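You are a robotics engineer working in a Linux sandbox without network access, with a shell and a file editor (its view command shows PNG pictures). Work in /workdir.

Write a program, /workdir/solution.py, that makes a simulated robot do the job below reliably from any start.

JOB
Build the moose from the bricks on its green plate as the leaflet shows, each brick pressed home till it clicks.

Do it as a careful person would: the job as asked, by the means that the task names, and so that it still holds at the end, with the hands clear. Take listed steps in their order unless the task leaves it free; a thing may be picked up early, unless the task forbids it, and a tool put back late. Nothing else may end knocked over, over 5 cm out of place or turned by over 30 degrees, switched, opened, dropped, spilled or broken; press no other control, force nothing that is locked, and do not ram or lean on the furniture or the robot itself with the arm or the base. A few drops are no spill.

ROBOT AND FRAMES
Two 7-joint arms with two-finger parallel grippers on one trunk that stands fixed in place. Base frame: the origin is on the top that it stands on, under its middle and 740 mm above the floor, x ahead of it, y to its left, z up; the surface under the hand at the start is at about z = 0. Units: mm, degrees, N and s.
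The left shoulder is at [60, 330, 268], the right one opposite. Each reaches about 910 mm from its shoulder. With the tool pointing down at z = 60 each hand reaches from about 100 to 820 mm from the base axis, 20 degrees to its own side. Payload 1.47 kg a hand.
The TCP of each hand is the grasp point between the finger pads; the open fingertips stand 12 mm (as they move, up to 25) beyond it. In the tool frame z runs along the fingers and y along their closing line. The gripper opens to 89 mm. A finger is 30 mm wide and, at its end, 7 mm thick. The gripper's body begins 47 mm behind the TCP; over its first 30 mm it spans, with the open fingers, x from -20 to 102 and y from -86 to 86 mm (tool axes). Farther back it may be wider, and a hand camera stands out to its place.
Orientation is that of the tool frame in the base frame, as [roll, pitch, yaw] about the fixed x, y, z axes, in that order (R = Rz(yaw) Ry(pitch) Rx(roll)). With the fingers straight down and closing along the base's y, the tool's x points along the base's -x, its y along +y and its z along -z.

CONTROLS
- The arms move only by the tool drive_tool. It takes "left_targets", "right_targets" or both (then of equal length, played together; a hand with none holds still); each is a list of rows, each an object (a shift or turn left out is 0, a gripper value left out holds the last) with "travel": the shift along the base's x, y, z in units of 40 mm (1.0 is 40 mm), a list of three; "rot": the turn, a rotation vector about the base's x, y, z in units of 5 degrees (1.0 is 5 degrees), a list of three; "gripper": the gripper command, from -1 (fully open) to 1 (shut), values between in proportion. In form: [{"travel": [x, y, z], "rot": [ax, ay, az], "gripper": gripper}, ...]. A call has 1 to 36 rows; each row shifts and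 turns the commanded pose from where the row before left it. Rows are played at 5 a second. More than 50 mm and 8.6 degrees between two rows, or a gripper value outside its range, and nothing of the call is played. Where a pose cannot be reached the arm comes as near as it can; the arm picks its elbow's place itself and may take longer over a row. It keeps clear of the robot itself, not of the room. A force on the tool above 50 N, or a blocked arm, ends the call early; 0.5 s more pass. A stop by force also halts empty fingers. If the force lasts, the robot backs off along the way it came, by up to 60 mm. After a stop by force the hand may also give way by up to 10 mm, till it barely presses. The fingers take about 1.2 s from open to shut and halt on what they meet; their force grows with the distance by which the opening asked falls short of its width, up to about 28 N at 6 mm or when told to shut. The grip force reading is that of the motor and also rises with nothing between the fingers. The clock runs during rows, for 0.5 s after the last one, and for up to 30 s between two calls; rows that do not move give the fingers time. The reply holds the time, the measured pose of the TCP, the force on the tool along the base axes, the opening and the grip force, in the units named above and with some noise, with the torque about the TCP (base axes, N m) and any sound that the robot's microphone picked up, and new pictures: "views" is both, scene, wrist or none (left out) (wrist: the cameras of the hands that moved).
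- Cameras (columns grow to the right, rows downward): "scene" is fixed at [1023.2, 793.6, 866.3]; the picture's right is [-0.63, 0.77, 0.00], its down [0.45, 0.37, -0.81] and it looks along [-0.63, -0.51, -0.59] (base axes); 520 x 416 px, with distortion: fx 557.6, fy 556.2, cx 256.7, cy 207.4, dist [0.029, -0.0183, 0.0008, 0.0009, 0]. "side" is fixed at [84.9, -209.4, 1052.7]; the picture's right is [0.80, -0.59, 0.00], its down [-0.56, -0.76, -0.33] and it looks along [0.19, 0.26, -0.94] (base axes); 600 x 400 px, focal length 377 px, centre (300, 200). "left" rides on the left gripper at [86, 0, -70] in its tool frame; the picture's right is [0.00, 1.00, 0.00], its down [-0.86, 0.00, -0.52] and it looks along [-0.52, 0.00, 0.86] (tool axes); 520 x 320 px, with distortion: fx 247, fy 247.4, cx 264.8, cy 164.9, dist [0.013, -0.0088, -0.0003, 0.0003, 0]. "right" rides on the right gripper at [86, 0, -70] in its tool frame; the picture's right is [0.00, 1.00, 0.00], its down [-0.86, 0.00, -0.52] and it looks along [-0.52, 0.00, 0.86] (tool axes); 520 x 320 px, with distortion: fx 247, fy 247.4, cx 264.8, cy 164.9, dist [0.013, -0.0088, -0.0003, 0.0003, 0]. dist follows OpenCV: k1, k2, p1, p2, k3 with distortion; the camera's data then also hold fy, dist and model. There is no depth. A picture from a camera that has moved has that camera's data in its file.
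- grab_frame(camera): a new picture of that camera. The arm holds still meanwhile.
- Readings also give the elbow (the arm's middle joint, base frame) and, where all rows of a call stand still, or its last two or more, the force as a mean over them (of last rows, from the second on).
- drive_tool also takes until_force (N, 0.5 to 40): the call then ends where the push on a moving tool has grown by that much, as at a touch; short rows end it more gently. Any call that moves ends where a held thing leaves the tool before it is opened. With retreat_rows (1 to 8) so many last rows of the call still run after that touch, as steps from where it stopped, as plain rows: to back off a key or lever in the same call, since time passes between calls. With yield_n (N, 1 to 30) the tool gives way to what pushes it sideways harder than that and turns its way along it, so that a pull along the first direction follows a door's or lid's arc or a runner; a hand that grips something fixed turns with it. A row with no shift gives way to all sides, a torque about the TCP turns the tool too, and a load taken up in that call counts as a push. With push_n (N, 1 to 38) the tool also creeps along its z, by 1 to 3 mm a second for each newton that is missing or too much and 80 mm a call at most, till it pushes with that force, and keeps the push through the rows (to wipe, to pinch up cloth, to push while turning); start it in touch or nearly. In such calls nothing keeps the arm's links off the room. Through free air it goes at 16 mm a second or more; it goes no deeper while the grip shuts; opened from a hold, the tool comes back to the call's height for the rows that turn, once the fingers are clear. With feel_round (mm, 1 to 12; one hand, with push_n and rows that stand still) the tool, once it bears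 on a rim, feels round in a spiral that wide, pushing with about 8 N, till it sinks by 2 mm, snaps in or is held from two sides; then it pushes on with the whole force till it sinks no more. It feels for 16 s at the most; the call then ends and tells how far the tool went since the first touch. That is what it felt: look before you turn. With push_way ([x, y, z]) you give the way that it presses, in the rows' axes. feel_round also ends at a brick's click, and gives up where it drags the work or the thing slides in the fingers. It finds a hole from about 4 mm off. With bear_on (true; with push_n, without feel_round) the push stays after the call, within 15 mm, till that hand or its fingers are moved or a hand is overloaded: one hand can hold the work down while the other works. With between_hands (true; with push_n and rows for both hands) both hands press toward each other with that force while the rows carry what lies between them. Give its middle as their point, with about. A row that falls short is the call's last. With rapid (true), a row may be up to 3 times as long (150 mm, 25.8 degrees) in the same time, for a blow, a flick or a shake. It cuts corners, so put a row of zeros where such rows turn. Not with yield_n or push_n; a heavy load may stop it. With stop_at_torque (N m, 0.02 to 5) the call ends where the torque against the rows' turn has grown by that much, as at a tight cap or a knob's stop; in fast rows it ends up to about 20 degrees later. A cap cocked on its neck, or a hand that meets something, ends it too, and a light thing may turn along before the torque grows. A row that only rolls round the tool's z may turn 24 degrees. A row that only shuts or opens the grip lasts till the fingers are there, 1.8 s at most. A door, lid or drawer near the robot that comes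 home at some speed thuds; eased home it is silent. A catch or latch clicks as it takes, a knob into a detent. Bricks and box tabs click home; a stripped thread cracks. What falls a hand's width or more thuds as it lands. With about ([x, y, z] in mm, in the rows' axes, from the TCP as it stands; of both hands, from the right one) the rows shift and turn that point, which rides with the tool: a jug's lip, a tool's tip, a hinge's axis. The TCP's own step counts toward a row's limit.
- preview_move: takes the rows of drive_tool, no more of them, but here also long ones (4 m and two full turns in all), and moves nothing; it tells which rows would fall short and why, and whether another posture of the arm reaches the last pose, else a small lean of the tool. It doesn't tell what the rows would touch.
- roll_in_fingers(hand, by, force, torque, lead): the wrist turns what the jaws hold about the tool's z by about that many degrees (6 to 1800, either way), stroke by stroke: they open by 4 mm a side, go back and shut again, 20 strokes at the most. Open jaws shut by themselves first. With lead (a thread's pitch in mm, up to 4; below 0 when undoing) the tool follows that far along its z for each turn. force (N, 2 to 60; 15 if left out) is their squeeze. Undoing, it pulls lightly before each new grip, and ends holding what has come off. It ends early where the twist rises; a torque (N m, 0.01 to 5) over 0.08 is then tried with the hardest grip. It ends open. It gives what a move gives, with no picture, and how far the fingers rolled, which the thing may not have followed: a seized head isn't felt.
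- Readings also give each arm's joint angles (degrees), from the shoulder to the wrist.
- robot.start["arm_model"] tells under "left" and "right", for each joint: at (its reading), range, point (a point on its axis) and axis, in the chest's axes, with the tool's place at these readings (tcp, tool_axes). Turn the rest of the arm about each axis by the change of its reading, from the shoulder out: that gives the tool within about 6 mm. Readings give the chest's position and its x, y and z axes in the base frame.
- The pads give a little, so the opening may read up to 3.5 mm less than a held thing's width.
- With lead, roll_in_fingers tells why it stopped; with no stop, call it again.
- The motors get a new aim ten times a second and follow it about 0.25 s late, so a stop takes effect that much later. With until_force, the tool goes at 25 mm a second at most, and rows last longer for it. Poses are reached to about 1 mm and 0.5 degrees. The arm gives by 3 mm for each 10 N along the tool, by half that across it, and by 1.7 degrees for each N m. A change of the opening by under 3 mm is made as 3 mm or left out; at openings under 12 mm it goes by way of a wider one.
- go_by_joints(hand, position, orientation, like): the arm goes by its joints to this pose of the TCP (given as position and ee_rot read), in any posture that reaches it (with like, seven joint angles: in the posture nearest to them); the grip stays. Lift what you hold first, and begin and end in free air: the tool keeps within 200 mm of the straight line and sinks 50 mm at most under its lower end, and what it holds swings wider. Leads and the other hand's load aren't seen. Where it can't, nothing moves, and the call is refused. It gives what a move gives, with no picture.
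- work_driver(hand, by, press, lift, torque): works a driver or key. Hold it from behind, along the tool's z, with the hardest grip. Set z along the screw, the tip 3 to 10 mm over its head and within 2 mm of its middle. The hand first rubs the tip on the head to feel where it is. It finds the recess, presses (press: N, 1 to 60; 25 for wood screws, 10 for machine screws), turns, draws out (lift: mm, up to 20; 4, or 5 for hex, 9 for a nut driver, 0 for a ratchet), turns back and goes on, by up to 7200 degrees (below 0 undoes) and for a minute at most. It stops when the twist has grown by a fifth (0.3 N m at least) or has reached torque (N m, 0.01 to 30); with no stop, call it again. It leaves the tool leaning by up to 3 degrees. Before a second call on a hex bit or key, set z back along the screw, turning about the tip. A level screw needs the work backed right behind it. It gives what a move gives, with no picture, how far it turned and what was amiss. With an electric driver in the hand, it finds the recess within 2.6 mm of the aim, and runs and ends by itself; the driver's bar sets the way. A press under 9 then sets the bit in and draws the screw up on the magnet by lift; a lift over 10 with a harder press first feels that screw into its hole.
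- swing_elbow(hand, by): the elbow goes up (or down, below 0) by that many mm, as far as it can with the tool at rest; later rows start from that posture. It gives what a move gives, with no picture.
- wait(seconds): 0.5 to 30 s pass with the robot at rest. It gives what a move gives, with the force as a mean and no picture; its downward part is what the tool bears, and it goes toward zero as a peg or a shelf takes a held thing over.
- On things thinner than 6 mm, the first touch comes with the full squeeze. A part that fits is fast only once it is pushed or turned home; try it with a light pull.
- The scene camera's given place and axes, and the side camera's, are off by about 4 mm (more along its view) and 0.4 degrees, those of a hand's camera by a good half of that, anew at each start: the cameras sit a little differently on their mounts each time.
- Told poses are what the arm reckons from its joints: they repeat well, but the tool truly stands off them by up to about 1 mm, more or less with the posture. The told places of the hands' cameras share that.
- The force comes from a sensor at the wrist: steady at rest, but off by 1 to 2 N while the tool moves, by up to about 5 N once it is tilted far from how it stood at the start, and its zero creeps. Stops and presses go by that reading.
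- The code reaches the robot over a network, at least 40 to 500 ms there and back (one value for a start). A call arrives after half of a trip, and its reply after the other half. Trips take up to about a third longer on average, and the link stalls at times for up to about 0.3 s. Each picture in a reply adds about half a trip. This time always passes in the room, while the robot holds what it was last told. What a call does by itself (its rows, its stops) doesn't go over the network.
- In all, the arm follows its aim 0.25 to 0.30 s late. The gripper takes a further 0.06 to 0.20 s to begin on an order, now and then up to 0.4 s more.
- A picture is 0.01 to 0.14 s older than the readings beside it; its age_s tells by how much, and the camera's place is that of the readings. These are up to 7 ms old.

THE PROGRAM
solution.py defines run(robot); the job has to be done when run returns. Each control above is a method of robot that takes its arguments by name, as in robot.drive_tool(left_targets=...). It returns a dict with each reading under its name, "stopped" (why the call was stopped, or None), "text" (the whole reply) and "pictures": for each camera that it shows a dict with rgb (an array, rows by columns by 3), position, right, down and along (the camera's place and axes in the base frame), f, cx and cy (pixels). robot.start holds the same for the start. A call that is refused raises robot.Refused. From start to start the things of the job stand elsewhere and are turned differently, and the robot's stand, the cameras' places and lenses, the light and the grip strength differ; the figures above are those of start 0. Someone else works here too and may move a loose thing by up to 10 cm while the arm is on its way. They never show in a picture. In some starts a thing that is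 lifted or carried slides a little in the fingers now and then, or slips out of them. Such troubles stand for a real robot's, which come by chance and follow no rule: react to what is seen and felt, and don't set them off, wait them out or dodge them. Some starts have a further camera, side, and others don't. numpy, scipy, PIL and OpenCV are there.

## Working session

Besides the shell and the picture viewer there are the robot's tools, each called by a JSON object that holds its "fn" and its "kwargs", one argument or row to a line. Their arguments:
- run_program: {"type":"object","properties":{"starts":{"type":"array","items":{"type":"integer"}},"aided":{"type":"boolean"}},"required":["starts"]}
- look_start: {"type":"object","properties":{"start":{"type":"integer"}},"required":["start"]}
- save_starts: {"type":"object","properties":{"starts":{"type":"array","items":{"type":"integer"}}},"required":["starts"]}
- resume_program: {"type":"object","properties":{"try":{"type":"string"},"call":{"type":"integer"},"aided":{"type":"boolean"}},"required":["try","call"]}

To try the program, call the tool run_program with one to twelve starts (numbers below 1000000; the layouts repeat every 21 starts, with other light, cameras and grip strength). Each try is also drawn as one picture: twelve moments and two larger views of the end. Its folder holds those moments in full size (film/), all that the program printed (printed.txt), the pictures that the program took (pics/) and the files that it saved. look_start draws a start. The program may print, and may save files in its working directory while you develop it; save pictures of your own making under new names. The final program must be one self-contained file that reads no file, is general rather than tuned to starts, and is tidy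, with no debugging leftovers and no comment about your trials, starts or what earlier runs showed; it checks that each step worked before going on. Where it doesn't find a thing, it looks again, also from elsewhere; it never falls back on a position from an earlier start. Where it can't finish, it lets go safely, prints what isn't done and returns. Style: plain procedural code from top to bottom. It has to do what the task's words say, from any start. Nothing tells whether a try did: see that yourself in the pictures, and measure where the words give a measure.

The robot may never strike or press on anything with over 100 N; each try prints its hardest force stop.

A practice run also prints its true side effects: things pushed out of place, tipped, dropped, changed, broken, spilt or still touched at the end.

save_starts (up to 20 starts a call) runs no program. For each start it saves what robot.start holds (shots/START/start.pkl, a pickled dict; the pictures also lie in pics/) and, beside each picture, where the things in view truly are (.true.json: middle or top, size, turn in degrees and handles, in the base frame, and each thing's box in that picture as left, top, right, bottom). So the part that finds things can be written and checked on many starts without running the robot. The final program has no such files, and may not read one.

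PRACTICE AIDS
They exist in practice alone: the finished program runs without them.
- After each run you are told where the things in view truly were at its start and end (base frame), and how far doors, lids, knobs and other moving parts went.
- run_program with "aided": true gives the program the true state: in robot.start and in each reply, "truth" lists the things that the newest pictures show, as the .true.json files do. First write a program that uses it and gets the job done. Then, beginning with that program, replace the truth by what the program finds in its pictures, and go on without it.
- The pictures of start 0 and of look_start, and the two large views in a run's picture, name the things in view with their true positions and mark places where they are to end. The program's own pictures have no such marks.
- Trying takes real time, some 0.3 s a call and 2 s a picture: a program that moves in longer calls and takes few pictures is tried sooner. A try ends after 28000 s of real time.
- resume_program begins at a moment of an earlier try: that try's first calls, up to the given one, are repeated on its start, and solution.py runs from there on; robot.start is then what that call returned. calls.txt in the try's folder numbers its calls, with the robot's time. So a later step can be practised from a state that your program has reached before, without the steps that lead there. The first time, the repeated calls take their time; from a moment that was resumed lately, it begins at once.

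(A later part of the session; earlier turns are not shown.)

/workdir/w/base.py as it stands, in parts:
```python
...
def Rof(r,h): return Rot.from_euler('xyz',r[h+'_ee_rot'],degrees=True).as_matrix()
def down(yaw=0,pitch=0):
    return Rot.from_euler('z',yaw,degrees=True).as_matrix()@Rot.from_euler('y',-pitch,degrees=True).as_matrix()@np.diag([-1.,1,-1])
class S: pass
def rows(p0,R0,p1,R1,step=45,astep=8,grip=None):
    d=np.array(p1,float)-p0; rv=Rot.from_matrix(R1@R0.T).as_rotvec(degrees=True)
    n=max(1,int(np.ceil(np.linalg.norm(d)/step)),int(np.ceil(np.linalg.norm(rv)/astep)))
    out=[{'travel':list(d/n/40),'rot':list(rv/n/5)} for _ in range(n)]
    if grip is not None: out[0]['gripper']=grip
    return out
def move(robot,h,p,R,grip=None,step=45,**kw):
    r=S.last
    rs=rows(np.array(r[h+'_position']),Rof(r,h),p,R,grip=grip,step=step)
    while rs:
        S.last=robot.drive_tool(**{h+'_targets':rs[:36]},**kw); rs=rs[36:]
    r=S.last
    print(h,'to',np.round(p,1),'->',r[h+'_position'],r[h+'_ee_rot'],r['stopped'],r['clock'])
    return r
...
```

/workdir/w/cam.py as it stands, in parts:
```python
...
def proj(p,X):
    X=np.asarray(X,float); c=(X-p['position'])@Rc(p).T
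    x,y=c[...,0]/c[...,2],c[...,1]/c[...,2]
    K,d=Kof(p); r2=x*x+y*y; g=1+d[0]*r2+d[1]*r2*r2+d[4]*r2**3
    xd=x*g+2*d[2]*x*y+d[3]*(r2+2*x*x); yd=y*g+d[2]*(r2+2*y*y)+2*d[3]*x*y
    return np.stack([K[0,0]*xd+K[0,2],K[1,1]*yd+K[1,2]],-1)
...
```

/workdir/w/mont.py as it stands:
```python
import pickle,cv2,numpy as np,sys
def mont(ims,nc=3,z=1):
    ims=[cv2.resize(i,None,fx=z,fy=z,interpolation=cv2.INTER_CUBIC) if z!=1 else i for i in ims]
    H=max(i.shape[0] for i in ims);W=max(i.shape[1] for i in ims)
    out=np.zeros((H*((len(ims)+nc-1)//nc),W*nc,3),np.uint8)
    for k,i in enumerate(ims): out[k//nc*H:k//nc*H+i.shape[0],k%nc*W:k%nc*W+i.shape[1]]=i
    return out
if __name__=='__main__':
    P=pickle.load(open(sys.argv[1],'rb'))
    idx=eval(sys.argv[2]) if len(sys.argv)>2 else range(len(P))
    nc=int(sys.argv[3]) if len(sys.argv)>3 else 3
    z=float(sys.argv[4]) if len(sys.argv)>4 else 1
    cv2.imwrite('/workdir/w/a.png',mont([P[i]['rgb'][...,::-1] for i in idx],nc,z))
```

View /workdir/w/a.png

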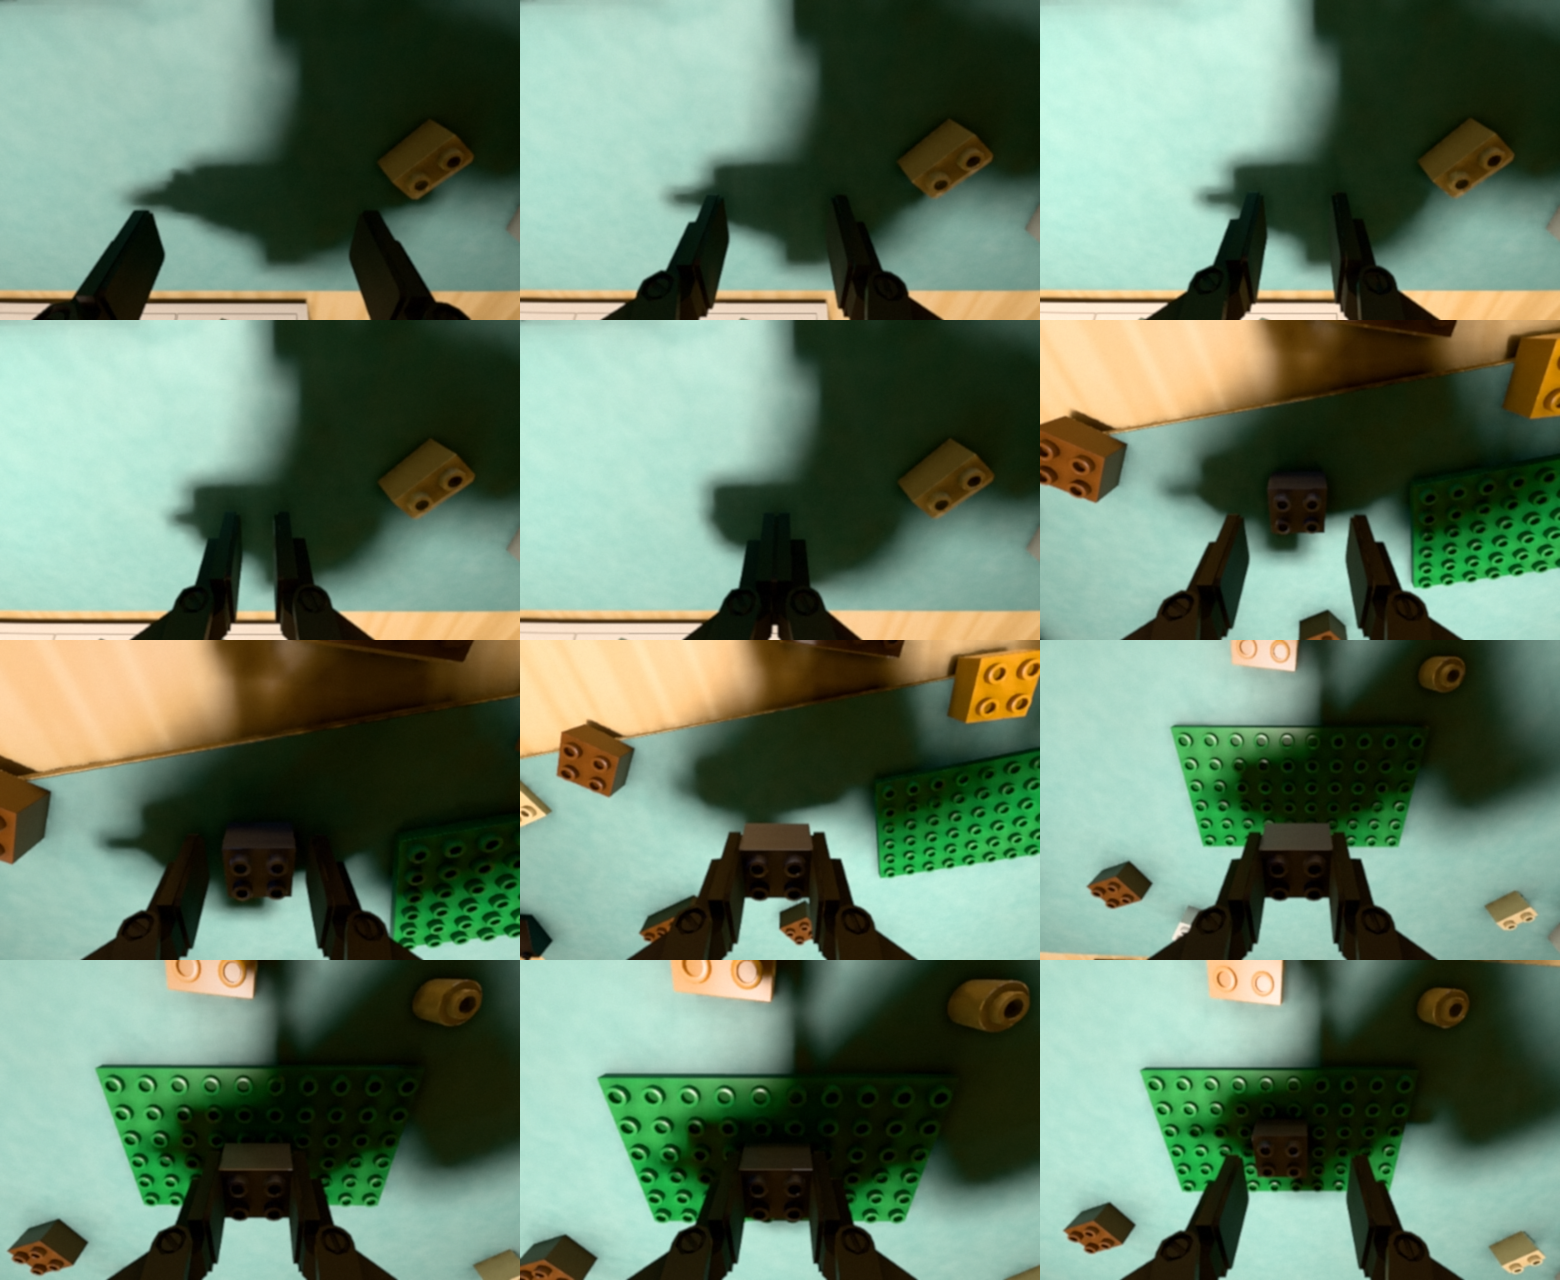

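```bash
cd /workdir; cat w/base.py > solution.py; cat >> solution.py <<'E'
import time,os
def run(robot):
    S.last=robot.start
    print(os.cpu_count(), os.getcwd())
    move(robot,'right',[350,-400,300],down())
    move(robot,'left',[350,300,250],down())
    def pv(h,p,R):
        r=S.last; p0=np.array(r[h+'_position']); R0=Rof(r,h)
        rs=rows(p0,R0,[p[0],p[1],150],R,step=2000,astep=60)+rows(np.array([p[0],p[1],150]),R,p,R,step=2000)
        t=time.time()
        o=robot.preview_move(**{h+'_targets':rs})
        print(h,p,len(rs),round(time.time()-t,2),{k:v for k,v in o.items() if k not in('pictures',)})
    pv('left',[300,100,30],down())
    pv('left',[42,241,30],down())
    pv('left',[85,450,30],down(90))
    pv('left',[0,0,30],down(170))
    pv('left',[86,33,30],down(170))
    pv('left',[86,33,30],down(0))
    pv('left',[-14,-211,30],down(170))
    pv('left',[93,-246,30],down(90))
    pv('right',[42,241,30],down(-90))
    pv('right',[22,-453,30],down(-90))
    pv('right',[160,-330,30],down(-170))
    pv('right',[200,-330,30],down(-170))
    # tracking
    cmd=np.array(S.last['left_position'])
    rng=np.random.default_rng(0)
    S.last=robot.drive_tool(left_targets=[{'travel':[0,0,-1]}]*3); cmd=cmd+[0,0,-120]
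    for d in [(40,0,0),(0,-40,0),(0,0,-40),(0,0,0),(5,0,0),(0,2,0),(.5,0,0),(.5,0,0),(0,.3,0),(0,-.3,0),(0,0,-10),(0,0,10),(-30,-30,0)]:
        S.last=robot.drive_tool(left_targets=[{'travel':list(np.array(d)/40)}]); cmd=cmd+d
        print(d,np.round(S.last['left_position']-cmd,2),S.last['left_ee_rot'])
    for d in [(40,0,0),(0,-40,0),(0,0,40),(5,0,0),(0,2,0),(.5,0,0),(.5,0,0),(0,.3,0),(0,-.3,0),(0,0,-10),(0,0,10),(-30,-30,0)]:
        S.last=robot.drive_tool(left_targets=[{'travel':list(np.array(d)/40)},{},{}]); cmd=cmd+d
        print(d,np.round(S.last['left_position']-cmd,2),S.last['left_ee_rot'])
E
```

```text
(no output)
```

{"fn": "run_program", "kwargs": {
  "starts": [2],
  "aided": true
}}

```text
start 2: the program ran to its end; ended at 42 s after 40 calls; force stops 0; side effects: none; picture: runs/006_start2/film.png
truly, at the start (base frame, mm): green base plate middle [302.0, 25.0, 14.0], turned 93.0 degrees; grey two-by-two brick middle [78.0, 169.0, 12.0], turned 41.0 degrees; grey two-by-two brick middle [256.0, -126.0, 21.0], turned -10.0 degrees; white two-by-two brick middle [459.0, -75.0, 21.0], turned -116.0 degrees; brown two-by-two brick middle [400.0, -130.0, 21.0], turned 115.0 degrees; brown two-by-two brick middle [209.0, -236.0, 21.0], turned -130.0 degrees; white two-by-two brick middle [455.0, 324.0, 21.0], turned 4.0 degrees; brown two-by-six brick middle [328.0, 310.0, 21.0], turned 48.0 degrees; yellow two-by-two brick middle [207.0, 4.0, 21.0], turned -3.0 degrees; brown two-by-three brick middle [313.0, 425.0, 18.0], turned 72.0 degrees; brown two-by-four brick middle [160.0, -73.0, 12.0], turned -107.0 degrees; brown two-by-two sloped brick middle [403.0, 307.0, 21.0], turned 101.0 degrees; brown two-by-four brick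 middle [378.0, -251.0, 21.0], turned -69.0 degrees; brown two-by-two brick middle [233.0, 359.0, 21.0], turned 61.0 degrees; black two-by-three sloped brick middle [372.0, -423.0, 21.0], turned 169.0 degrees; beige two-by-six building plate middle [237.0, -350.0, 14.0], turned 102.0 degrees
truly, at the end (base frame, mm): green base plate middle [302.0, 25.0, 14.0], turned 93.0 degrees; grey two-by-two brick middle [78.0, 169.0, 12.0], turned 41.0 degrees; grey two-by-two brick middle [256.0, -126.0, 21.0], turned -10.0 degrees; white two-by-two brick middle [459.0, -75.0, 21.0], turned -116.0 degrees; brown two-by-two brick middle [400.0, -130.0, 21.0], turned 115.0 degrees; brown two-by-two brick middle [209.0, -236.0, 21.0], turned -130.0 degrees; white two-by-two brick middle [455.0, 324.0, 21.0], turned 4.0 degrees; brown two-by-six brick middle [328.0, 310.0, 21.0], turned 48.0 degrees; yellow two-by-two brick middle [207.0, 4.0, 21.0], turned -3.0 degrees; brown two-by-three brick middle [313.0, 425.0, 18.0], turned 72.0 degrees; brown two-by-four brick middle [160.0, -73.0, 12.0], turned -107.0 degrees; brown two-by-two sloped brick middle [403.0, 307.0, 21.0], turned 101.0 degrees; brown two-by-four brick middle [378.0, -251.0, 21.0], turned -69.0 degrees; brown two-by-two brick middle [233.0, 359.0, 21.0], turned 61.0 degrees; black two-by-three sloped brick middle [372.0, -423.0, 21.0], turned 169.0 degrees; beige two-by-six building plate middle [237.0, -350.0, 14.0], turned 102.0 degrees
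2.0, 23.0], 'yaw': 48.0, 'tilt': 0, 'foot_top_z': [9.0, 32.0]}, {'name': 'yellow two-by-two brick', 'centre': [207.0, 4.0, 21.0], 'size': [32.0, 32.0, 23.0], 'yaw': -3.0, 'tilt': 0, 'foot_top_z': [9.0, 32.0]}, {'name': 'brown two-by-three brick', 'centre': [313.0, 425.0, 18.0], 'size': [48.0, 32.0, 23.0], 'yaw': 72.0, 'tilt': 13, 'foot_top_z': [0.0, 35.0]}, {'name': 'brown two-by-four brick', 'centre': [160.0, -73.0, 12.0], 'size': [64.0, 32.0, 23.0], 'yaw': -107.0, 'tilt': 0, 'foot_top_z': [0.0, 23.0]}, {'name': 'brown two-by-two sloped brick', 'centre': [403.0, 307.0, 21.0], 'size': [32.0, 32.0, 23.0], 'yaw': 101.0, 'tilt': 0, 'foot_top_z': [9.0, 32.0]}, {'name': 'brown two-by-four brick', 'centre': [378.0, -251.0, 21.0], 'size': [64.0, 32.0, 23.0], 'yaw': -69.0, 'tilt': 0, 'foot_top_z': [9.0, 32.0]}, {'name': 'brown two-by-two brick', 'centre': [233.0, 359.0, 21.0], 'size': [32.0, 32.0, 23.0], 'yaw': 61.0, 'tilt': 0, 'foot_top_z': [9.0, 32.0]}, {'name': 'black two-by-three sloped brick', 'centre': [372.0, -423.0, 21.0], 'size': [48.0, 32.0, 23.0], 'yaw': 169.0, 'tilt': 0, 'foot_top_z': [9.0, 32.0]}, {'name': 'beige two-by-six building plate', 'centre': [237.0, -350.0, 14.0], 'size': [96.0, 32.0, 11.0], 'yaw': 102.0, 'tilt': 0, 'foot_top_z': [9.0, 20.0]}]}
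(40, 0, 0) [ 0.7 -0.7  0.2] [-180.0, -0.2, 180.0]
(0, -40, 0) [ 0.8 -0.9 -0.1] [179.8, 0.0, -180.0]
(0, 0, -40) [ 0.2 -0.3 -0.2] [179.9, -0.1, -180.0]
(0, 0, 0) [ 0.2 -0.5  0.2] [180.0, 0.0, 180.0]
(5, 0, 0) [ 0.4 -1.   0.1] [180.0, 0.0, 180.0]
(0, 2, 0) [ 0.3 -0.3  0.2] [180.0, 0.0, 180.0]
(0.5, 0, 0) [ 0.7 -0.3 -0.3] [180.0, 0.0, 180.0]
(0.5, 0, 0) [ 0.2 -0.3 -0.2] [180.0, 0.0, 180.0]
(0, 0.3, 0) [ 0.2 -0.6 -0.2] [180.0, 0.0, 180.0]
(0, -0.3, 0) [ 0.2 -0.3 -0.2] [180.0, 0.0, 180.0]
(0, 0, -10) [ 0.2 -0.5  0.2] [180.0, 0.0, 180.0]
(0, 0, 10) [ 0.4 -0.5  0.4] [180.0, 0.0, 180.0]
(-30, -30, 0) [ 0.2 -0.8 -0.1] [179.9, 0.1, 180.0]
(40, 0, 0) [ 0.4 -0.5 -0.5] [180.0, 0.0, 180.0]
(0, -40, 0) [ 0.4 -0.3 -0.5] [180.0, 0.0, 180.0]
(0, 0, 40) [ 0.1 -0.8  0.4] [180.0, 0.0, 180.0]
(5, 0, 0) [ 0.6 -1.   0. ] [180.0, 0.0, 180.0]
(0, 2, 0) [ 0.6 -1.  -0.1] [180.0, 0.0, 180.0]
(0.5, 0, 0) [ 0.2 -1.  -0.1] [180.0, 0.0, 180.0]
(0.5, 0, 0) [ 0.6 -1.2  0. ] [180.0, 0.0, 180.0]
(0, 0.3, 0) [ 0.6 -0.5 -0.1] [180.0, 0.0, 180.0]
(0, -0.3, 0) [ 0.6 -0.2 -0.1] [180.0, 0.0, 180.0]
(0, 0, -10) [ 0.3 -0.6 -0.1] [180.0, 0.0, 180.0]
(0, 0, 10) [ 0.4 -0.3  0.3] [180.0, 0.0, 180.0]
(-30, -30, 0) [-0.1 -0.3  0.1] [180.0, 0.0, 180.0]
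```

```bash
cd /workdir; cat runs/006_start2/printed.txt | cut -c1-900
```

```text
2 /workdir/runs/006_start2
right to [ 350 -400  300] -> [349.6, -399.9, 300.2] [-180.0, 0.1, -180.0] None 1.5
left to [350 300 250] -> [349.9, 300.9, 250.2] [-179.9, 0.0, 180.0] None 3.8
left [300, 100, 30] 2 0.38 {'stopped': None, 'text': 'every row is in reach', 'every row is in reach': '', 'truth': [{'name': 'green base plate', 'centre': [302.0, 25.0, 14.0], 'size': [160.0, 96.0, 11.0], 'yaw': 93.0, 'tilt': 0, 'foot_top_z': [9.0, 20.0]}, {'name': 'grey two-by-two brick', 'centre': [78.0, 169.0, 12.0], 'size': [32.0, 32.0, 23.0], 'yaw': 41.0, 'tilt': 0, 'foot_top_z': [0.0, 23.0]}, {'name': 'grey two-by-two brick', 'centre': [256.0, -126.0, 21.0], 'size': [32.0, 32.0, 23.0], 'yaw': -10.0, 'tilt': 0, 'foot_top_z': [9.0, 32.0]}, {'name': 'white two-by-two brick', 'centre': [459.0, -75.0, 21.0], 'size': [32.0, 32.0, 23.0], 'yaw': -116.0, 'tilt': 0, 'foot_top_z': [9.0, 32.0]}, {'name': 'brown two-by-two brick', 'centre': [400.0, -130.0, 21.0], 'size': [32.0, 32.0, 23.0], 'yaw': 115.0, 'tilt': 0, 'foot_top_z': [9.0, 32.0]}, {'name': 'brown two-by-two brick', 'centre': [209.0
left [42, 241, 30] 2 0.53 {'stopped': None, 'text': "left hand would fall short: row 1, 2 (row 1: the arm would meet the robot's body; short by 175.0 mm and 0.0 degrees; no clear posture reaches the last pose from here)", 'left hand would fall short': "row 1, 2 (row 1: the arm would meet the robot's body; short by 175.0 mm and 0.0 degrees; no clear posture reaches the last pose from here)", 'truth': [{'name': 'green base plate', 'centre': [302.0, 25.0, 14.0], 'size': [160.0, 96.0, 11.0], 'yaw': 93.0, 'tilt': 0, 'foot_top_z': [9.0, 20.0]}, {'name': 'grey two-by-two brick', 'centre': [78.0, 169.0, 12.0], 'size': [32.0, 32.0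, 23.0], 'yaw': 41.0, 'tilt': 0, 'foot_top_z': [0.0, 23.0]}, {'name': 'grey two-by-two brick', 'centre': [256.0, -126.0, 21.0], 'size': [32.0, 32.0, 23.0], 'yaw': -10.0, 'tilt': 0, 'foot_top_z': [9.0, 32.0]}, {'name': 'white two-by-two brick', 'centre': [459.0, -75.0, 21
left [85, 450, 30] 3 0.63 {'stopped': None, 'text': "left hand would fall short: row 2, 3 (row 2: the arm would meet the robot's body; short by 133.0 mm and 38.0 degrees; no clear posture reaches the last pose from here; it does with the tool turned by [-30.0, 0.0, 0.0] degrees about the base axes)", 'left hand would fall short': "row 2, 3 (row 2: the arm would meet the robot's body; short by 133.0 mm and 38.0 degrees; no clear posture reaches the last pose from here; it does with the tool turned by [-30.0, 0.0, 0.0] degrees about the base axes)", 'truth': [{'name': 'green base plate', 'centre': [302.0, 25.0, 14.0], 'size': [160.0, 96.0, 11.0], 'yaw': 93.0, 'tilt': 0, 'foot_top_z': [9.0, 20.0]}, {'name': 'grey two-by-two brick', 'centre': [78.0, 169.0, 12.0], 'size': [32.0, 32.0, 23.0], 'yaw': 41.0, 'tilt': 0, 'foot_top_z': [0.0, 23.0]}, {'name': 'grey two-by-two brick', 'centre': [256.0
left [0, 0, 30] 4 1.42 {'stopped': None, 'text': "left hand would fall short: row 3, 4 (row 3: the arm would meet the robot's body; short by 62.0 mm and 22.0 degrees; no clear posture reaches the last pose from here)", 'left hand would fall short': "row 3, 4 (row 3: the arm would meet the robot's body; short by 62.0 mm and 22.0 degrees; no clear posture reaches the last pose from here)", 'truth': [{'name': 'green base plate', 'centre': [302.0, 25.0, 14.0], 'size': [160.0, 96.0, 11.0], 'yaw': 93.0, 'tilt': 0, 'foot_top_z': [9.0, 20.0]}, {'name': 'grey two-by-two brick', 'centre': [78.0, 169.0, 12.0], 'size': [32.0, 32.0,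 23.0], 'yaw': 41.0, 'tilt': 0, 'foot_top_z': [0.0, 23.0]}, {'name': 'grey two-by-two brick', 'centre': [256.0, -126.0, 21.0], 'size': [32.0, 32.0, 23.0], 'yaw': -10.0, 'tilt': 0, 'foot_top_z': [9.0, 32.0]}, {'name': 'white two-by-two brick', 'centre': [459.0, -75.0, 21.0]
left [86, 33, 30] 4 0.38 {'stopped': None, 'text': 'every row is in reach', 'every row is in reach': '', 'truth': [{'name': 'green base plate', 'centre': [302.0, 25.0, 14.0], 'size': [160.0, 96.0, 11.0], 'yaw': 93.0, 'tilt': 0, 'foot_top_z': [9.0, 20.0]}, {'name': 'grey two-by-two brick', 'centre': [78.0, 169.0, 12.0], 'size': [32.0, 32.0, 23.0], 'yaw': 41.0, 'tilt': 0, 'foot_top_z': [0.0, 23.0]}, {'name': 'grey two-by-two brick', 'centre': [256.0, -126.0, 21.0], 'size': [32.0, 32.0, 23.0], 'yaw': -10.0, 'tilt': 0, 'foot_top_z': [9.0, 32.0]}, {'name': 'white two-by-two brick', 'centre': [459.0, -75.0, 21.0], 'size': [32.0, 32.0, 23.0], 'yaw': -116.0, 'tilt': 0, 'foot_top_z': [9.0, 32.0]}, {'name': 'brown two-by-two brick', 'centre': [400.0, -130.0, 21.0], 'size': [32.0, 32.0, 23.0], 'yaw': 115.0, 'tilt': 0, 'foot_top_z': [9.0, 32.0]}, {'name': 'brown two-by-two brick', 'centre': [209.0, 
left [86, 33, 30] 2 0.54 {'stopped': None, 'text': "left hand would fall short: row 2 (row 2: the arm would meet the robot's body; short by 9.0 mm and 0.0 degrees; no clear posture reaches the last pose from here; it does with the tool turned by [-15.0, 0.0, 0.0] degrees about the base axes)", 'left hand would fall short': "row 2 (row 2: the arm would meet the robot's body; short by 9.0 mm and 0.0 degrees; no clear posture reaches the last pose from here; it does with the tool turned by [-15.0, 0.0, 0.0] degrees about the base axes)", 'truth': [{'name': 'green base plate', 'centre': [302.0, 25.0, 14.0], 'size': [160.0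, 96.0, 11.0], 'yaw': 93.0, 'tilt': 0, 'foot_top_z': [9.0, 20.0]}, {'name': 'grey two-by-two brick', 'centre': [78.0, 169.0, 12.0], 'size': [32.0, 32.0, 23.0], 'yaw': 41.0, 'tilt': 0, 'foot_top_z': [0.0, 23.0]}, {'name': 'grey two-by-two brick', 'centre': [256.0, -126.0, 21.
left [-14, -211, 30] 4 0.69 {'stopped': None, 'text': 'left hand would fall short: row 3, 4 (row 3: the arm would meet the other arm; short by 57.0 mm and 15.0 degrees; no clear posture reaches the last pose from here; it does with the tool turned by [-3.0, -15.0, 0.0] degrees about the base axes)', 'left hand would fall short': 'row 3, 4 (row 3: the arm would meet the other arm; short by 57.0 mm and 15.0 degrees; no clear posture reaches the last pose from here; it does with the tool turned by [-3.0, -15.0, 0.0] degrees about the base axes)', 'truth': [{'name': 'green base plate', 'centre': [302.0, 25.0, 14.0], 'size': [160.0, 96.0, 11.0], 'yaw': 93.0, 'tilt': 0, 'foot_top_z': [9.0, 20.0]}, {'name': 'grey two-by-two brick', 'centre': [78.0, 169.0, 12.0], 'size': [32.0, 32.0, 23.0], 'yaw': 41.0, 'tilt': 0, 'foot_top_z': [0.0, 23.0]}, {'name': 'grey two-by-two brick', 'centre': [256.0, -1
left [93, -246, 30] 3 0.85 {'stopped': None, 'text': 'left hand would fall short: row 2, 3 (row 2: the arm would meet the other arm; short by 86.0 mm and 12.0 degrees; no clear posture reaches the last pose from here)', 'left hand would fall short': 'row 2, 3 (row 2: the arm would meet the other arm; short by 86.0 mm and 12.0 degrees; no clear posture reaches the last pose from here)', 'truth': [{'name': 'green base plate', 'centre': [302.0, 25.0, 14.0], 'size': [160.0, 96.0, 11.0], 'yaw': 93.0, 'tilt': 0, 'foot_top_z': [9.0, 20.0]}, {'name': 'grey two-by-two brick', 'centre': [78.0, 169.0, 12.0], 'size': [32.0, 32.0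, 23.0], 'yaw': 41.0, 'tilt': 0, 'foot_top_z': [0.0, 23.0]}, {'name': 'grey two-by-two brick', 'centre': [256.0, -126.0, 21.0], 'size': [32.0, 32.0, 23.0], 'yaw': -10.0, 'tilt': 0, 'foot_top_z': [9.0, 32.0]}, {'name': 'white two-by-two brick', 'centre': [459.0, -75.0, 21.0], 
right [42, 241, 30] 3 0.98 {'stopped': None, 'text': 'right hand would fall short: row 2, 3 (row 2: the arm would meet the other arm; short by 138.0 mm and 17.0 degrees; no clear posture reaches the last pose from here)', 'right hand would fall short': 'row 2, 3 (row 2: the arm would meet the other arm; short by 138.0 mm and 17.0 degrees; no clear posture reaches the last pose from here)', 'truth': [{'name': 'green base plate', 'centre': [302.0, 25.0, 14.0], 'size': [160.0, 96.0, 11.0], 'yaw': 93.0, 'tilt': 0, 'foot_top_z': [9.0, 20.0]}, {'name': 'grey two-by-two brick', 'centre': [78.0, 169.0, 12.0], 'size': [32.0, 32.0, 23.0], 'yaw': 41.0, 'tilt': 0, 'foot_top_z': [0.0, 23.0]}, {'name': 'grey two-by-two brick', 'centre': [256.0, -126.0, 21.0], 'size': [32.0, 32.0, 23.0], 'yaw': -10.0, 'tilt': 0, 'foot_top_z': [9.0, 32.0]}, {'name': 'white two-by-two brick', 'centre': [459.0, -75.0, 21.
right [22, -453, 30] 3 0.8 {'stopped': None, 'text': "right hand would fall short: row 1, 2, 3 (row 1: the arm would meet the robot's body; short by 14.0 mm and 3.0 degrees; no clear posture reaches the last pose from here; it does with the tool turned by [30.0, 0.0, 0.0] degrees about the base axes)", 'right hand would fall short': "row 1, 2, 3 (row 1: the arm would meet the robot's body; short by 14.0 mm and 3.0 degrees; no clear posture reaches the last pose from here; it does with the tool turned by [30.0, 0.0, 0.0] degrees about the base axes)", 'truth': [{'name': 'green base plate', 'centre': [302.0, 25.0, 14.0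], 'size': [160.0, 96.0, 11.0], 'yaw': 93.0, 'tilt': 0, 'foot_top_z': [9.0, 20.0]}, {'name': 'grey two-by-two brick', 'centre': [78.0, 169.0, 12.0], 'size': [32.0, 32.0, 23.0], 'yaw': 41.0, 'tilt': 0, 'foot_top_z': [0.0, 23.0]}, {'name': 'grey two-by-two brick', 'centre': [25
right [160, -330, 30] 4 0.89 {'stopped': None, 'text': "right hand would fall short: row 3, 4 (row 3: the arm would meet the robot's body; short by 28.0 mm and 19.0 degrees; no clear posture reaches the last pose from here; it does with the tool turned by [-25.0, 17.0, 0.0] degrees about the base axes)", 'right hand would fall short': "row 3, 4 (row 3: the arm would meet the robot's body; short by 28.0 mm and 19.0 degrees; no clear posture reaches the last pose from here; it does with the tool turned by [-25.0, 17.0, 0.0] degrees about the base axes)", 'truth': [{'name': 'green base plate', 'centre': [302.0, 25.0, 14.0], 'size': [160.0, 96.0, 11.0], 'yaw': 93.0, 'tilt': 0, 'foot_top_z': [9.0, 20.0]}, {'name': 'grey two-by-two brick', 'centre': [78.0, 169.0, 12.0], 'size': [32.0, 32.0, 23.0], 'yaw': 41.0, 'tilt': 0, 'foot_top_z': [0.0, 23.0]}, {'name': 'grey two-by-two brick', 'centre': [
right [200, -330, 30] 4 0.6 {'stopped': None, 'text': 'right hand would fall short: row 4 (row 4: joint 2, 4 at its end (1 is at the shoulder); short by 70.0 mm and 0.0 degrees; another posture of the arm reaches the last pose)', 'right hand would fall short': 'row 4 (row 4: joint 2, 4 at its end (1 is at the shoulder); short by 70.0 mm and 0.0 degrees; another posture of the arm reaches the last pose)', 'truth': [{'name': 'green base plate', 'centre': [302.0, 25.0, 14.0], 'size': [160.0, 96.0, 11.0], 'yaw': 93.0, 'tilt': 0, 'foot_top_z': [9.0, 20.0]}, {'name': 'grey two-by-two brick', 'centre': [78.0, 169.0, 12.0],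 'size': [32.0, 32.0, 23.0], 'yaw': 41.0, 'tilt': 0, 'foot_top_z': [0.0, 23.0]}, {'name': 'grey two-by-two brick', 'centre': [256.0, -126.0, 21.0], 'size': [32.0, 32.0, 23.0], 'yaw': -10.0, 'tilt': 0, 'foot_top_z': [9.0, 32.0]}, {'name': 'white two-by-two brick', 'centre': [45
(40, 0, 0) [ 0.7 -0.7  0.2] [-180.0, -0.2, 180.0]
(0, -40, 0) [ 0.8 -0.9 -0.1] [179.8, 0.0, -180.0]
(0, 0, -40) [ 0.2 -0.3 -0.2] [179.9, -0.1, -180.0]
(0, 0, 0) [ 0.2 -0.5  0.2] [180.0, 0.0, 180.0]
(5, 0, 0) [ 0.4 -1.   0.1] [180.0, 0.0, 180.0]
(0, 2, 0) [ 0.3 -0.3  0.2] [180.0, 0.0, 180.0]
(0.5, 0, 0) [ 0.7 -0.3 -0.3] [180.0, 0.0, 180.0]
(0.5, 0, 0) [ 0.2 -0.3 -0.2] [180.0, 0.0, 180.0]
(0, 0.3, 0) [ 0.2 -0.6 -0.2] [180.0, 0.0, 180.0]
(0, -0.3, 0) [ 0.2 -0.3 -0.2] [180.0, 0.0, 180.0]
(0, 0, -10) [ 0.2 -0.5  0.2] [180.0, 0.0, 180.0]
(0, 0, 10) [ 0.4 -0.5  0.4] [180.0, 0.0, 180.0]
(-30, -30, 0) [ 0.2 -0.8 -0.1] [179.9, 0.1, 180.0]
(40, 0, 0) [ 0.4 -0.5 -0.5] [180.0, 0.0, 180.0]
(0, -40, 0) [ 0.4 -0.3 -0.5] [180.0, 0.0, 180.0]
(0, 0, 40) [ 0.1 -0.8  0.4] [180.0, 0.0, 180.0]
(5, 0, 0) [ 0.6 -1.   0. ] [180.0, 0.0, 180.0]
(0, 2, 0) [ 0.6 -1.  -0.1] [180.0, 0.0, 180.0]
(0.5, 0, 0) [ 0.2 -1.  -0.1] [180.0, 0.0, 180.0]
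(0.5, 0, 0) [ 0.6 -1.2  0. ] [180.0, 0.0, 180.0]
(0, 0.3, 0) [ 0.6 -0.5 -0.1] [180.0, 0.0, 180.0]
(0, -0.3, 0) [ 0.6 -0.2 -0.1] [180.0, 0.0, 180.0]
(0, 0, -10) [ 0.3 -0.6 -0.1] [180.0, 0.0, 180.0]
(0, 0, 10) [ 0.4 -0.3  0.3] [180.0, 0.0, 180.0]
(-30, -30, 0) [-0.1 -0.3  0.1] [180.0, 0.0, 180.0]
```

```bash
cd /workdir; cat w/base.py > solution.py; cat >> solution.py <<'E'
def both(robot,st,tg,views='wrist'):
    rs={}
    n=1
    for h,(p,yaw,pitch) in tg.items():
        p0,y0,t0=st[h]
        n=max(n,int(np.ceil(np.linalg.norm(np.array(p)-p0)/48)),int(np.ceil(np.hypot(yaw-y0,pitch-t0)/8.4)))
    for h,(p,yaw,pitch) in tg.items():
        p0,y0,t0=st[h]
        Rs=[down(y0+(yaw-y0)*k/n,t0+(pitch-t0)*k/n) for k in range(n+1)]
        rs[h+'_targets']=[{'travel':list((np.array(p)-p0)/n/40),'rot':list(Rot.from_matrix(Rs[k+1]@Rs[k].T).as_rotvec(degrees=True)/5)} for k in range(n)]
    o=robot.preview_move(**rs)
    if 'short' in o['text']:
        print(tg,o['text']); return None
    S.last=r=robot.drive_tool(**rs,views=views)
    for h,(p,yaw,pitch) in tg.items():
        st[h]=(np.array(p,float),yaw,pitch)
    print([(r[h+'_position'],np.round(r[h+'_joint angles']).astype(int).tolist()) for h in tg],r['stopped'])
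    return r
def run(robot):
    S.last=robot.start
    st={h:(np.array(S.last[h+'_position']),0,0) for h in('left','right')}
    pics=[]
    def go(l,r_):
        tg={}
        if l: tg['left']=(l[:3],l[3],l[4])
        if r_: tg['right']=([r_[0],-r_[1],r_[2]],-r_[3],r_[4])
        r=both(robot,st,tg)
        if r:
            for h in tg: 
                p=r['pictures'][h]; p['hand']=h; p['tcp']=(r[h+'_position'],r[h+'_ee_rot']); p['q']={k:r[k+'_joint angles'] for k in st}; pics.append(p)
    for v in [(340,480,220,0,0),(340,280,220,0,0)]: go(v,v)
    go((340,80,220,0,0),(400,480,220,90,0))
    go((400,480,220,90,0),None)
    go(None,(340,80,220,0,0))
    go((400,480,220,180,0),(400,480,220,180,0))
    for v in [(400,250,220,180,0),(230,150,220,180,0),(110,140,220,180,0),(230,150,220,180,0),(330,330,220,180,0),(220,540,220,180,0),(70,560,220,180,0)]: go(v,v)
    pickle.dump(pics,open('p.pkl','wb'))
E
```

```text
(no output)
```

{"fn": "run_program", "kwargs": {
  "starts": [1]
}}

```text
start 1: the program ran to its end; ended at 13 s after 17 calls; force stops 0; side effects: none; picture: runs/007_start1/film.png
truly, at the start (base frame, mm): green base plate middle [298.0, -123.0, 14.0], turned 91.0 degrees; grey two-by-two brick middle [177.0, -73.0, 21.0], turned 151.0 degrees; grey two-by-two brick middle [90.0, -233.0, 12.0], turned 123.0 degrees; white two-by-two brick middle [374.0, -299.0, 21.0], turned -4.0 degrees; brown two-by-two brick middle [361.0, 37.0, 21.0], turned -26.0 degrees; brown two-by-two brick middle [164.0, -400.0, 21.0], turned -169.0 degrees; white two-by-two brick middle [352.0, 124.0, 21.0], turned -2.0 degrees; brown two-by-six brick middle [221.0, 155.0, 21.0], turned -159.0 degrees; yellow two-by-two brick middle [32.0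, 121.0, 12.0], turned -68.0 degrees; brown two-by-three brick middle [136.0, 197.0, 17.0], turned 93.0 degrees; brown two-by-four brick middle [-14.0, -211.0, 12.0], turned -87.0 degrees; brown two-by-two sloped brick middle [361.0, 185.0, 21.0], turned 54.0 degrees; brown two-by-four brick middle [340.0, -372.0, 21.0], turned 150.0 degrees; brown two-by-two brick middle [242.0, 7.0, 21.0], turned -38.0 degrees; black two-by-three sloped brick middle [313.0, -524.0, 21.0], turned -124.0 degrees; beige two-by-six building plate middle [212.0, -508.0, 14.0], turned -58.0 degrees
truly, at the end (base frame, mm): green base plate middle [298.0, -123.0, 14.0], turned 91.0 degrees; grey two-by-two brick middle [177.0, -73.0, 21.0], turned 151.0 degrees; grey two-by-two brick middle [90.0, -233.0, 12.0], turned 123.0 degrees; white two-by-two brick middle [374.0, -299.0, 21.0], turned -4.0 degrees; brown two-by-two brick middle [361.0, 37.0, 21.0], turned -26.0 degrees; brown two-by-two brick middle [164.0, -400.0, 21.0], turned -169.0 degrees; white two-by-two brick middle [352.0, 124.0, 21.0], turned -2.0 degrees; brown two-by-six brick middle [221.0, 155.0, 21.0], turned -159.0 degrees; yellow two-by-two brick middle [32.0, 121.0, 12.0], turned -68.0 degrees; brown two-by-three brick middle [136.0, 197.0, 17.0], turned 93.0 degrees; brown two-by-four brick middle [-14.0, -211.0, 12.0], turned -87.0 degrees; brown two-by-two sloped brick middle [361.0, 185.0, 21.0], turned 54.0 degrees; brown two-by-four brick middle [340.0, -372.0, 21.0], turned 150.0 degrees; brown two-by-two brick middle [242.0, 7.0, 21.0], turned -38.0 degrees; black two-by-three sloped brick middle [313.0, -524.0, 21.0], turned -124.0 degrees; beige two-by-six building plate middle [212.0, -508.0, 14.0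], turned -58.0 degrees
eft': ((400, 480, 220), 180, 0), 'right': ([400, -480, 220], -180, 0)} right hand would fall short: row 1, 2, 3, 4, 5, 6, 7, 8, 9, 10, 11, 12, 13, 14, 15, 16, 17, 18, 19, 20, 21, 22 (row 1: the arm would meet the robot's body; short by 9.0 mm and 4.0 degrees; another posture of the arm reaches the last pose)
{'left': ((400, 250, 220), 180, 0), 'right': ([400, -250, 220], -180, 0)} right hand would fall short: row 1, 2, 3, 4, 5, 6, 7, 8, 9, 10, 11, 12, 13, 14, 15, 16, 17, 18, 19, 20, 21, 22 (row 1: the arm would meet the robot's body; short by 5.0 mm and 5.0 degrees; another posture of the arm reaches the last pose)
{'left': ((230, 150, 220), 180, 0), 'right': ([230, -150, 220], -180, 0)} right hand would fall short: row 1, 2, 3, 4, 5, 6, 7, 8, 9, 10, 11, 12, 13, 14, 15, 16, 17, 18, 19, 20, 21, 22 (row 1: the arm would meet the robot's body; short by 4.0 mm and 5.0 degrees; another posture of the arm reaches the last pose)
{'left': ((110, 140, 220), 180, 0), 'right': ([110, -140, 220], -180, 0)} right hand would fall short: row 1, 2, 3, 4, 5, 6, 7, 8, 9, 10, 11, 12, 13, 14, 15, 16, 17, 18, 19, 20, 21, 22 (row 1: the arm would meet the robot's body; short by 6.0 mm and 5.0 degrees; another posture of the arm reaches the last pose)
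{'left': ((230, 150, 220), 180, 0), 'right': ([230, -150, 220], -180, 0)} right hand would fall short: row 1, 2, 3, 4, 5, 6, 7, 8, 9, 10, 11, 12, 13, 14, 15, 16, 17, 18, 19, 20, 21, 22 (row 1: the arm would meet the robot's body; short by 4.0 mm and 5.0 degrees; another posture of the arm reaches the last pose)
{'left': ((330, 330, 220), 180, 0), 'right': ([330, -330, 220], -180, 0)} right hand would fall short: row 1, 2, 3, 4, 5, 6, 7, 8, 9, 10, 11, 12, 13, 14, 15, 16, 17, 18, 19, 20, 21, 22 (row 1: the arm would meet the robot's body; short by 6.0 mm and 4.0 degrees; another posture of the arm reaches the last pose)
{'left': ((220, 540, 220), 180, 0), 'right': ([220, -540, 220], -180, 0)} right hand would fall short: row 1, 2, 3, 4, 5, 6, 7, 8, 9, 10, 11, 12, 13, 14, 15, 16, 17, 18, 19, 20, 21, 22 (row 1: the arm would meet the robot's body; short by 9.0 mm and 3.0 degrees; another posture of the arm reaches the last pose)
{'left': ((70, 560, 220), 180, 0), 'right': ([70, -560, 220], -180, 0)} right hand would fall short: row 1, 2, 3, 4, 5, 6, 7, 8, 9, 10, 11, 12, 13, 14, 15, 16, 17, 18, 19, 20, 21, 22 (row 1: the arm would meet the robot's body; short by 10.0 mm and 3.0 degrees; another posture of the arm reaches the last pose)
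```

```bash
cd /workdir; python3 w/mont.py runs/007_start1/p.pkl "range(len(P))" 4 0.9
```

```text
(no output)
```

View /workdir/w/a.png

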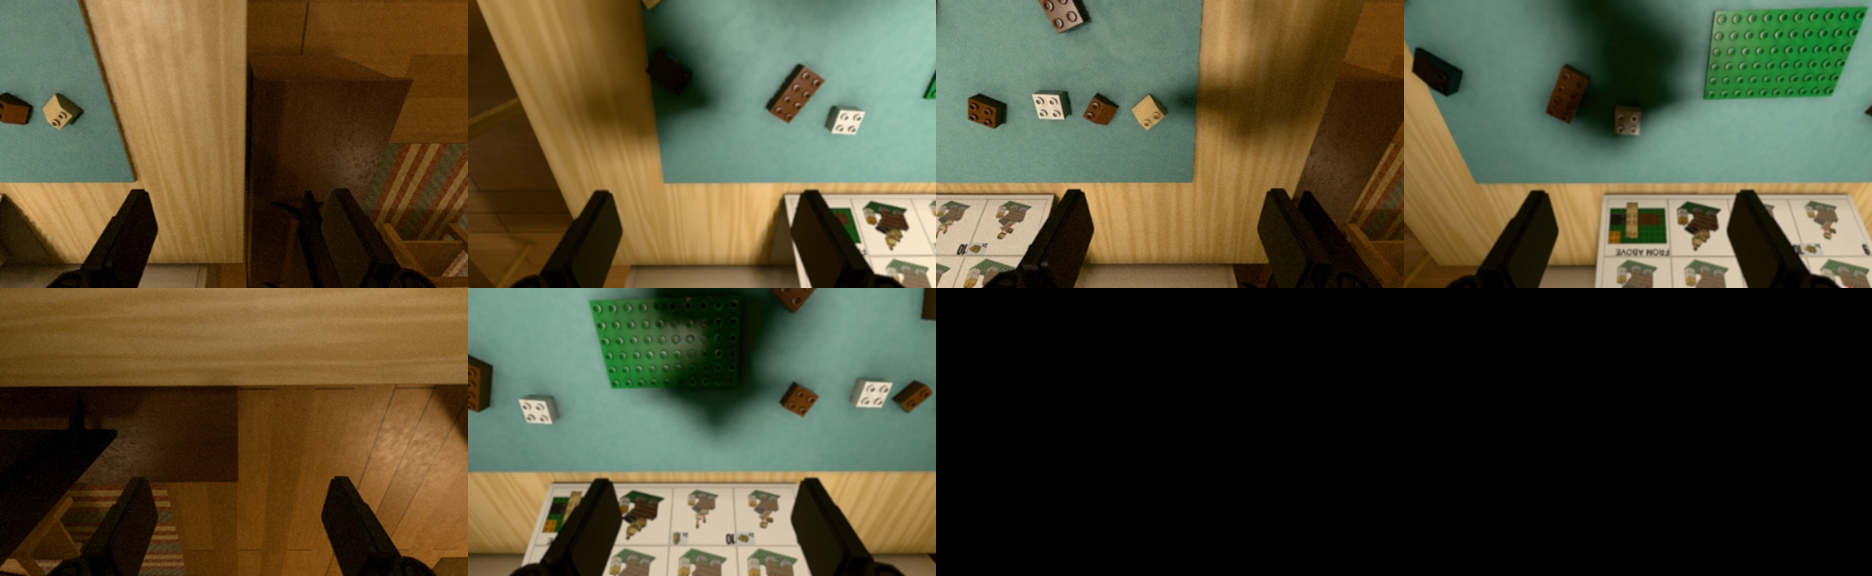

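```bash
cd /workdir; head -8 runs/007_start1/printed.txt | cut -c1-330; python3 -c "
import pickle
for s in range(21):
    d=pickle.load(open(f'shots/{s}/start.pkl','rb'))
    print(s,[round(v) for v in d['left_position']],[round(v) for v in d['left_joint angles']],[round(v) for v in d['right_position']],[round(v) for v in d['right_joint angles']])
"
```

```text
[([340.2, 479.6, 220.4], [36, -52, -51, 143, -39, 79, -173]), ([339.5, -480.5, 220.5], [-84, -46, 46, 144, 33, 74, 122])] None
[([339.6, 280.8, 220.2], [52, -47, -35, 150, -26, 73, -146]), ([339.5, -280.6, 220.3], [-60, -68, 50, 147, 46, 91, 144])] None
{'left': ((340, 80, 220), 0, 0), 'right': ([400, -480, 220], -90, 0)} right hand would fall short: row 11 (row 11: joint 2, 7 at its end (1 is at the shoulder); short by 11.0 mm and 5.0 degrees; another posture of the arm reaches the last pose)
[([400.5, 479.9, 219.3], [26, -26, -45, 136, -20, 65, -97])] None
[([338.9, -80.7, 219.7], [-50, -70, 63, 131, 57, 96, 173])] None
{'left': ((400, 480, 220), 180, 0), 'right': ([400, -480, 220], -180, 0)} right hand would fall short: row 1, 2, 3, 4, 5, 6, 7, 8, 9, 10, 11, 12, 13, 14, 15, 16, 17, 18, 19, 20, 21, 22 (row 1: the arm would meet the robot's body; short by 9.0 mm and 4.0 degrees; another posture of the arm reaches the last pose)
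{'left': ((400, 250, 220), 180, 0), 'right': ([400, -250, 220], -180, 0)} right hand would fall short: row 1, 2, 3, 4, 5, 6, 7, 8, 9, 10, 11, 12, 13, 14, 15, 16, 17, 18, 19, 20, 21, 22 (row 1: the arm would meet the robot's body; short by 5.0 mm and 5.0 degrees; another posture of the arm reaches the last pose)
{'left': ((230, 150, 220), 180, 0), 'right': ([230, -150, 220], -180, 0)} right hand would fall short: row 1, 2, 3, 4, 5, 6, 7, 8, 9, 10, 11, 12, 13, 14, 15, 16, 17, 18, 19, 20, 21, 22 (row 1: the arm would meet the robot's body; short by 4.0 mm and 5.0 degrees; another posture of the arm reaches the last pose)
0 [352, 172, 346] [59, -32, -22, 124, -12, 86, -139] [482, -113, 260] [22, 0, 5, 112, 0, 68, -153]
1 [388, 54, 292] [35, -10, 5, 117, 1, 73, -141] [249, -683, 280] [-106, -20, 38, 124, 12, 72, 107]
2 [383, 82, 319] [42, -14, -4, 117, -1, 77, -142] [364, -286, 314] [70, -51, -40, 131, -30, 92, -139]
3 [402, 477, 293] [-33, -21, 9, 127, 3, 74, 154] [462, -29, 278] [26, 5, 12, 103, -1, 72, -142]
4 [425, 184, 257] [77, -25, -48, 128, -19, 70, -142] [450, -109, 282] [30, -6, -1, 114, 0, 71, -150]
5 [463, 2, 282] [32, 8, 7, 98, -1, 74, -140] [347, -406, 329] [-51, -40, 25, 131, 16, 87, 148]
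6 [463, -1, 257] [28, 9, 13, 101, -2, 70, -139] [470, -438, 338] [-64, -15, 43, 110, 10, 81, 156]
7 [437, 152, 274] [40, -12, -13, 122, -3, 70, -152] [420, -196, 270] [80, -30, -50, 127, -24, 75, -139]
8 [366, 140, 349] [61, -25, -23, 119, -10, 84, -139] [358, -160, 330] [60, -29, -23, 125, -11, 82, -139]
9 [462, 13, 303] [28, 6, 11, 97, -1, 77, -141] [424, -468, 308] [-64, -22, 36, 121, 13, 77, 147]
10 [456, 78, 248] [26, -1, 6, 114, 0, 66, -148] [335, -203, 354] [60, -38, -23, 126, -14, 90, -139]
11 [385, 74, 311] [47, -13, -7, 117, -2, 76, -140] [365, -286, 327] [70, -49, -39, 129, -29, 93, -140]
12 [458, 66, 225] [28, 2, 6, 116, 0, 63, -146] [394, -243, 343] [76, -40, -42, 121, -25, 90, -139]
13 [449, 109, 261] [27, -5, 2, 117, 0, 68, -151] [390, -250, 277] [74, -43, -45, 133, -29, 81, -138]
14 [368, 133, 347] [61, -24, -22, 119, -9, 84, -139] [425, -184, 297] [81, -28, -49, 122, -21, 78, -139]
15 [390, 36, 302] [32, -7, 9, 113, 1, 75, -139] [369, -280, 352] [72, -48, -39, 124, -28, 96, -139]
16 [462, -19, 317] [32, 11, 10, 89, -2, 80, -138] [186, -710, 339] [-68, -15, -3, 114, -1, 81, 109]
17 [362, 288, 336] [65, -47, -37, 128, -26, 92, -143] [389, -40, 301] [38, -8, 4, 114, 0, 74, -139]
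18 [386, 66, 296] [46, -12, -7, 118, -1, 74, -140] [351, -174, 325] [61, -33, -25, 128, -13, 83, -138]
19 [388, -48, 314] [37, 4, 12, 98, -1, 78, -130] [416, -444, 323] [-62, -26, 35, 121, 15, 81, 148]
20 [355, 165, 351] [62, -30, -24, 122, -12, 86, -138] [370, -130, 354] [60, -23, -21, 117, -8, 84, -139]
```

View /workdir/runs/007_start1/film/11_13s.png

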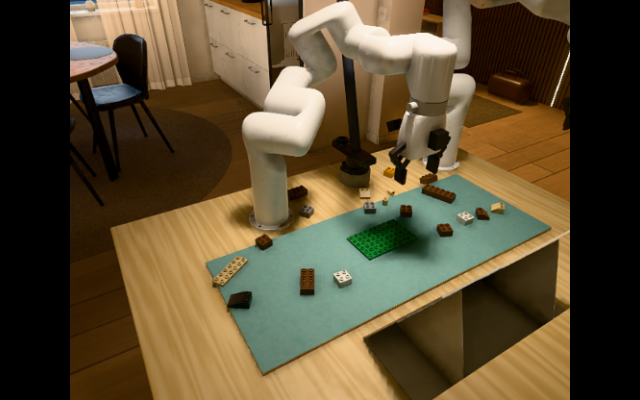

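```bash
cd /workdir; cat > w/geo.py <<'E'
import pickle,sys,numpy as np,cv2
sys.path.insert(0,'w'); from cam import *; from mont import mont
from scipy.spatial.transform import Rotation as Rot
ims=[]
for s,c,ctr,hw in [(3,'scene',(0,0,60),55),(2,'scene',(0,0,60),55),(1,'scene',(0,0,60),55),(12,'scene',(0,0,60),55),(0,'side',(0,0,60),55),(1,'side',(0,0,60),55),(2,'scene',(60,-330,40),55),(12,'scene',(60,-330,40),55),(12,'scene',(60,330,40),55)]:
    d=pickle.load(open(f'shots/{s}/start.pkl','rb')); p=d['pictures'][c]
    u=proj(p,ctr); z=5
    M=np.array([[z,0,-z*(u[0]-hw)],[0,z,-z*(u[1]-hw)]])
    im=cv2.warpAffine(((p['rgb'][...,::-1]/255.)**.6*255).astype(np.uint8),M,(2*hw*z,2*hw*z),flags=cv2.INTER_CUBIC)
    def poly(X,col):
        q=proj(p,X)@M[:,:2].T+M[:,2]; cv2.polylines(im,[np.round(q).astype(np.int32)],False,col,1,cv2.LINE_AA)
    a=np.linspace(0,2*np.pi,40)
    def circ(x,y,z,r,col): poly(np.c_[x+r*np.cos(a),y+r*np.sin(a),z+0*a],col)
    if ctr[1]==0:
        circ(0,0,0,40,(0,0,255)); circ(0,0,35,40,(0,0,255)); poly([[0,0,0],[0,0,500]],(0,255,0)); poly([[-60,0,80],[60,0,80]],(255,255,0));poly([[0,-60,80],[0,60,80]],(255,255,0))
    else:
        circ(60,ctr[1],0,63,(0,0,255)); circ(60,ctr[1],60,46,(0,0,255)); circ(60,ctr[1],150,46,(0,0,255))
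    ims.append(im)
cv2.imwrite('w/a.png',mont(ims,3))
E
python3 w/geo.py
```

```text
(no output)
```

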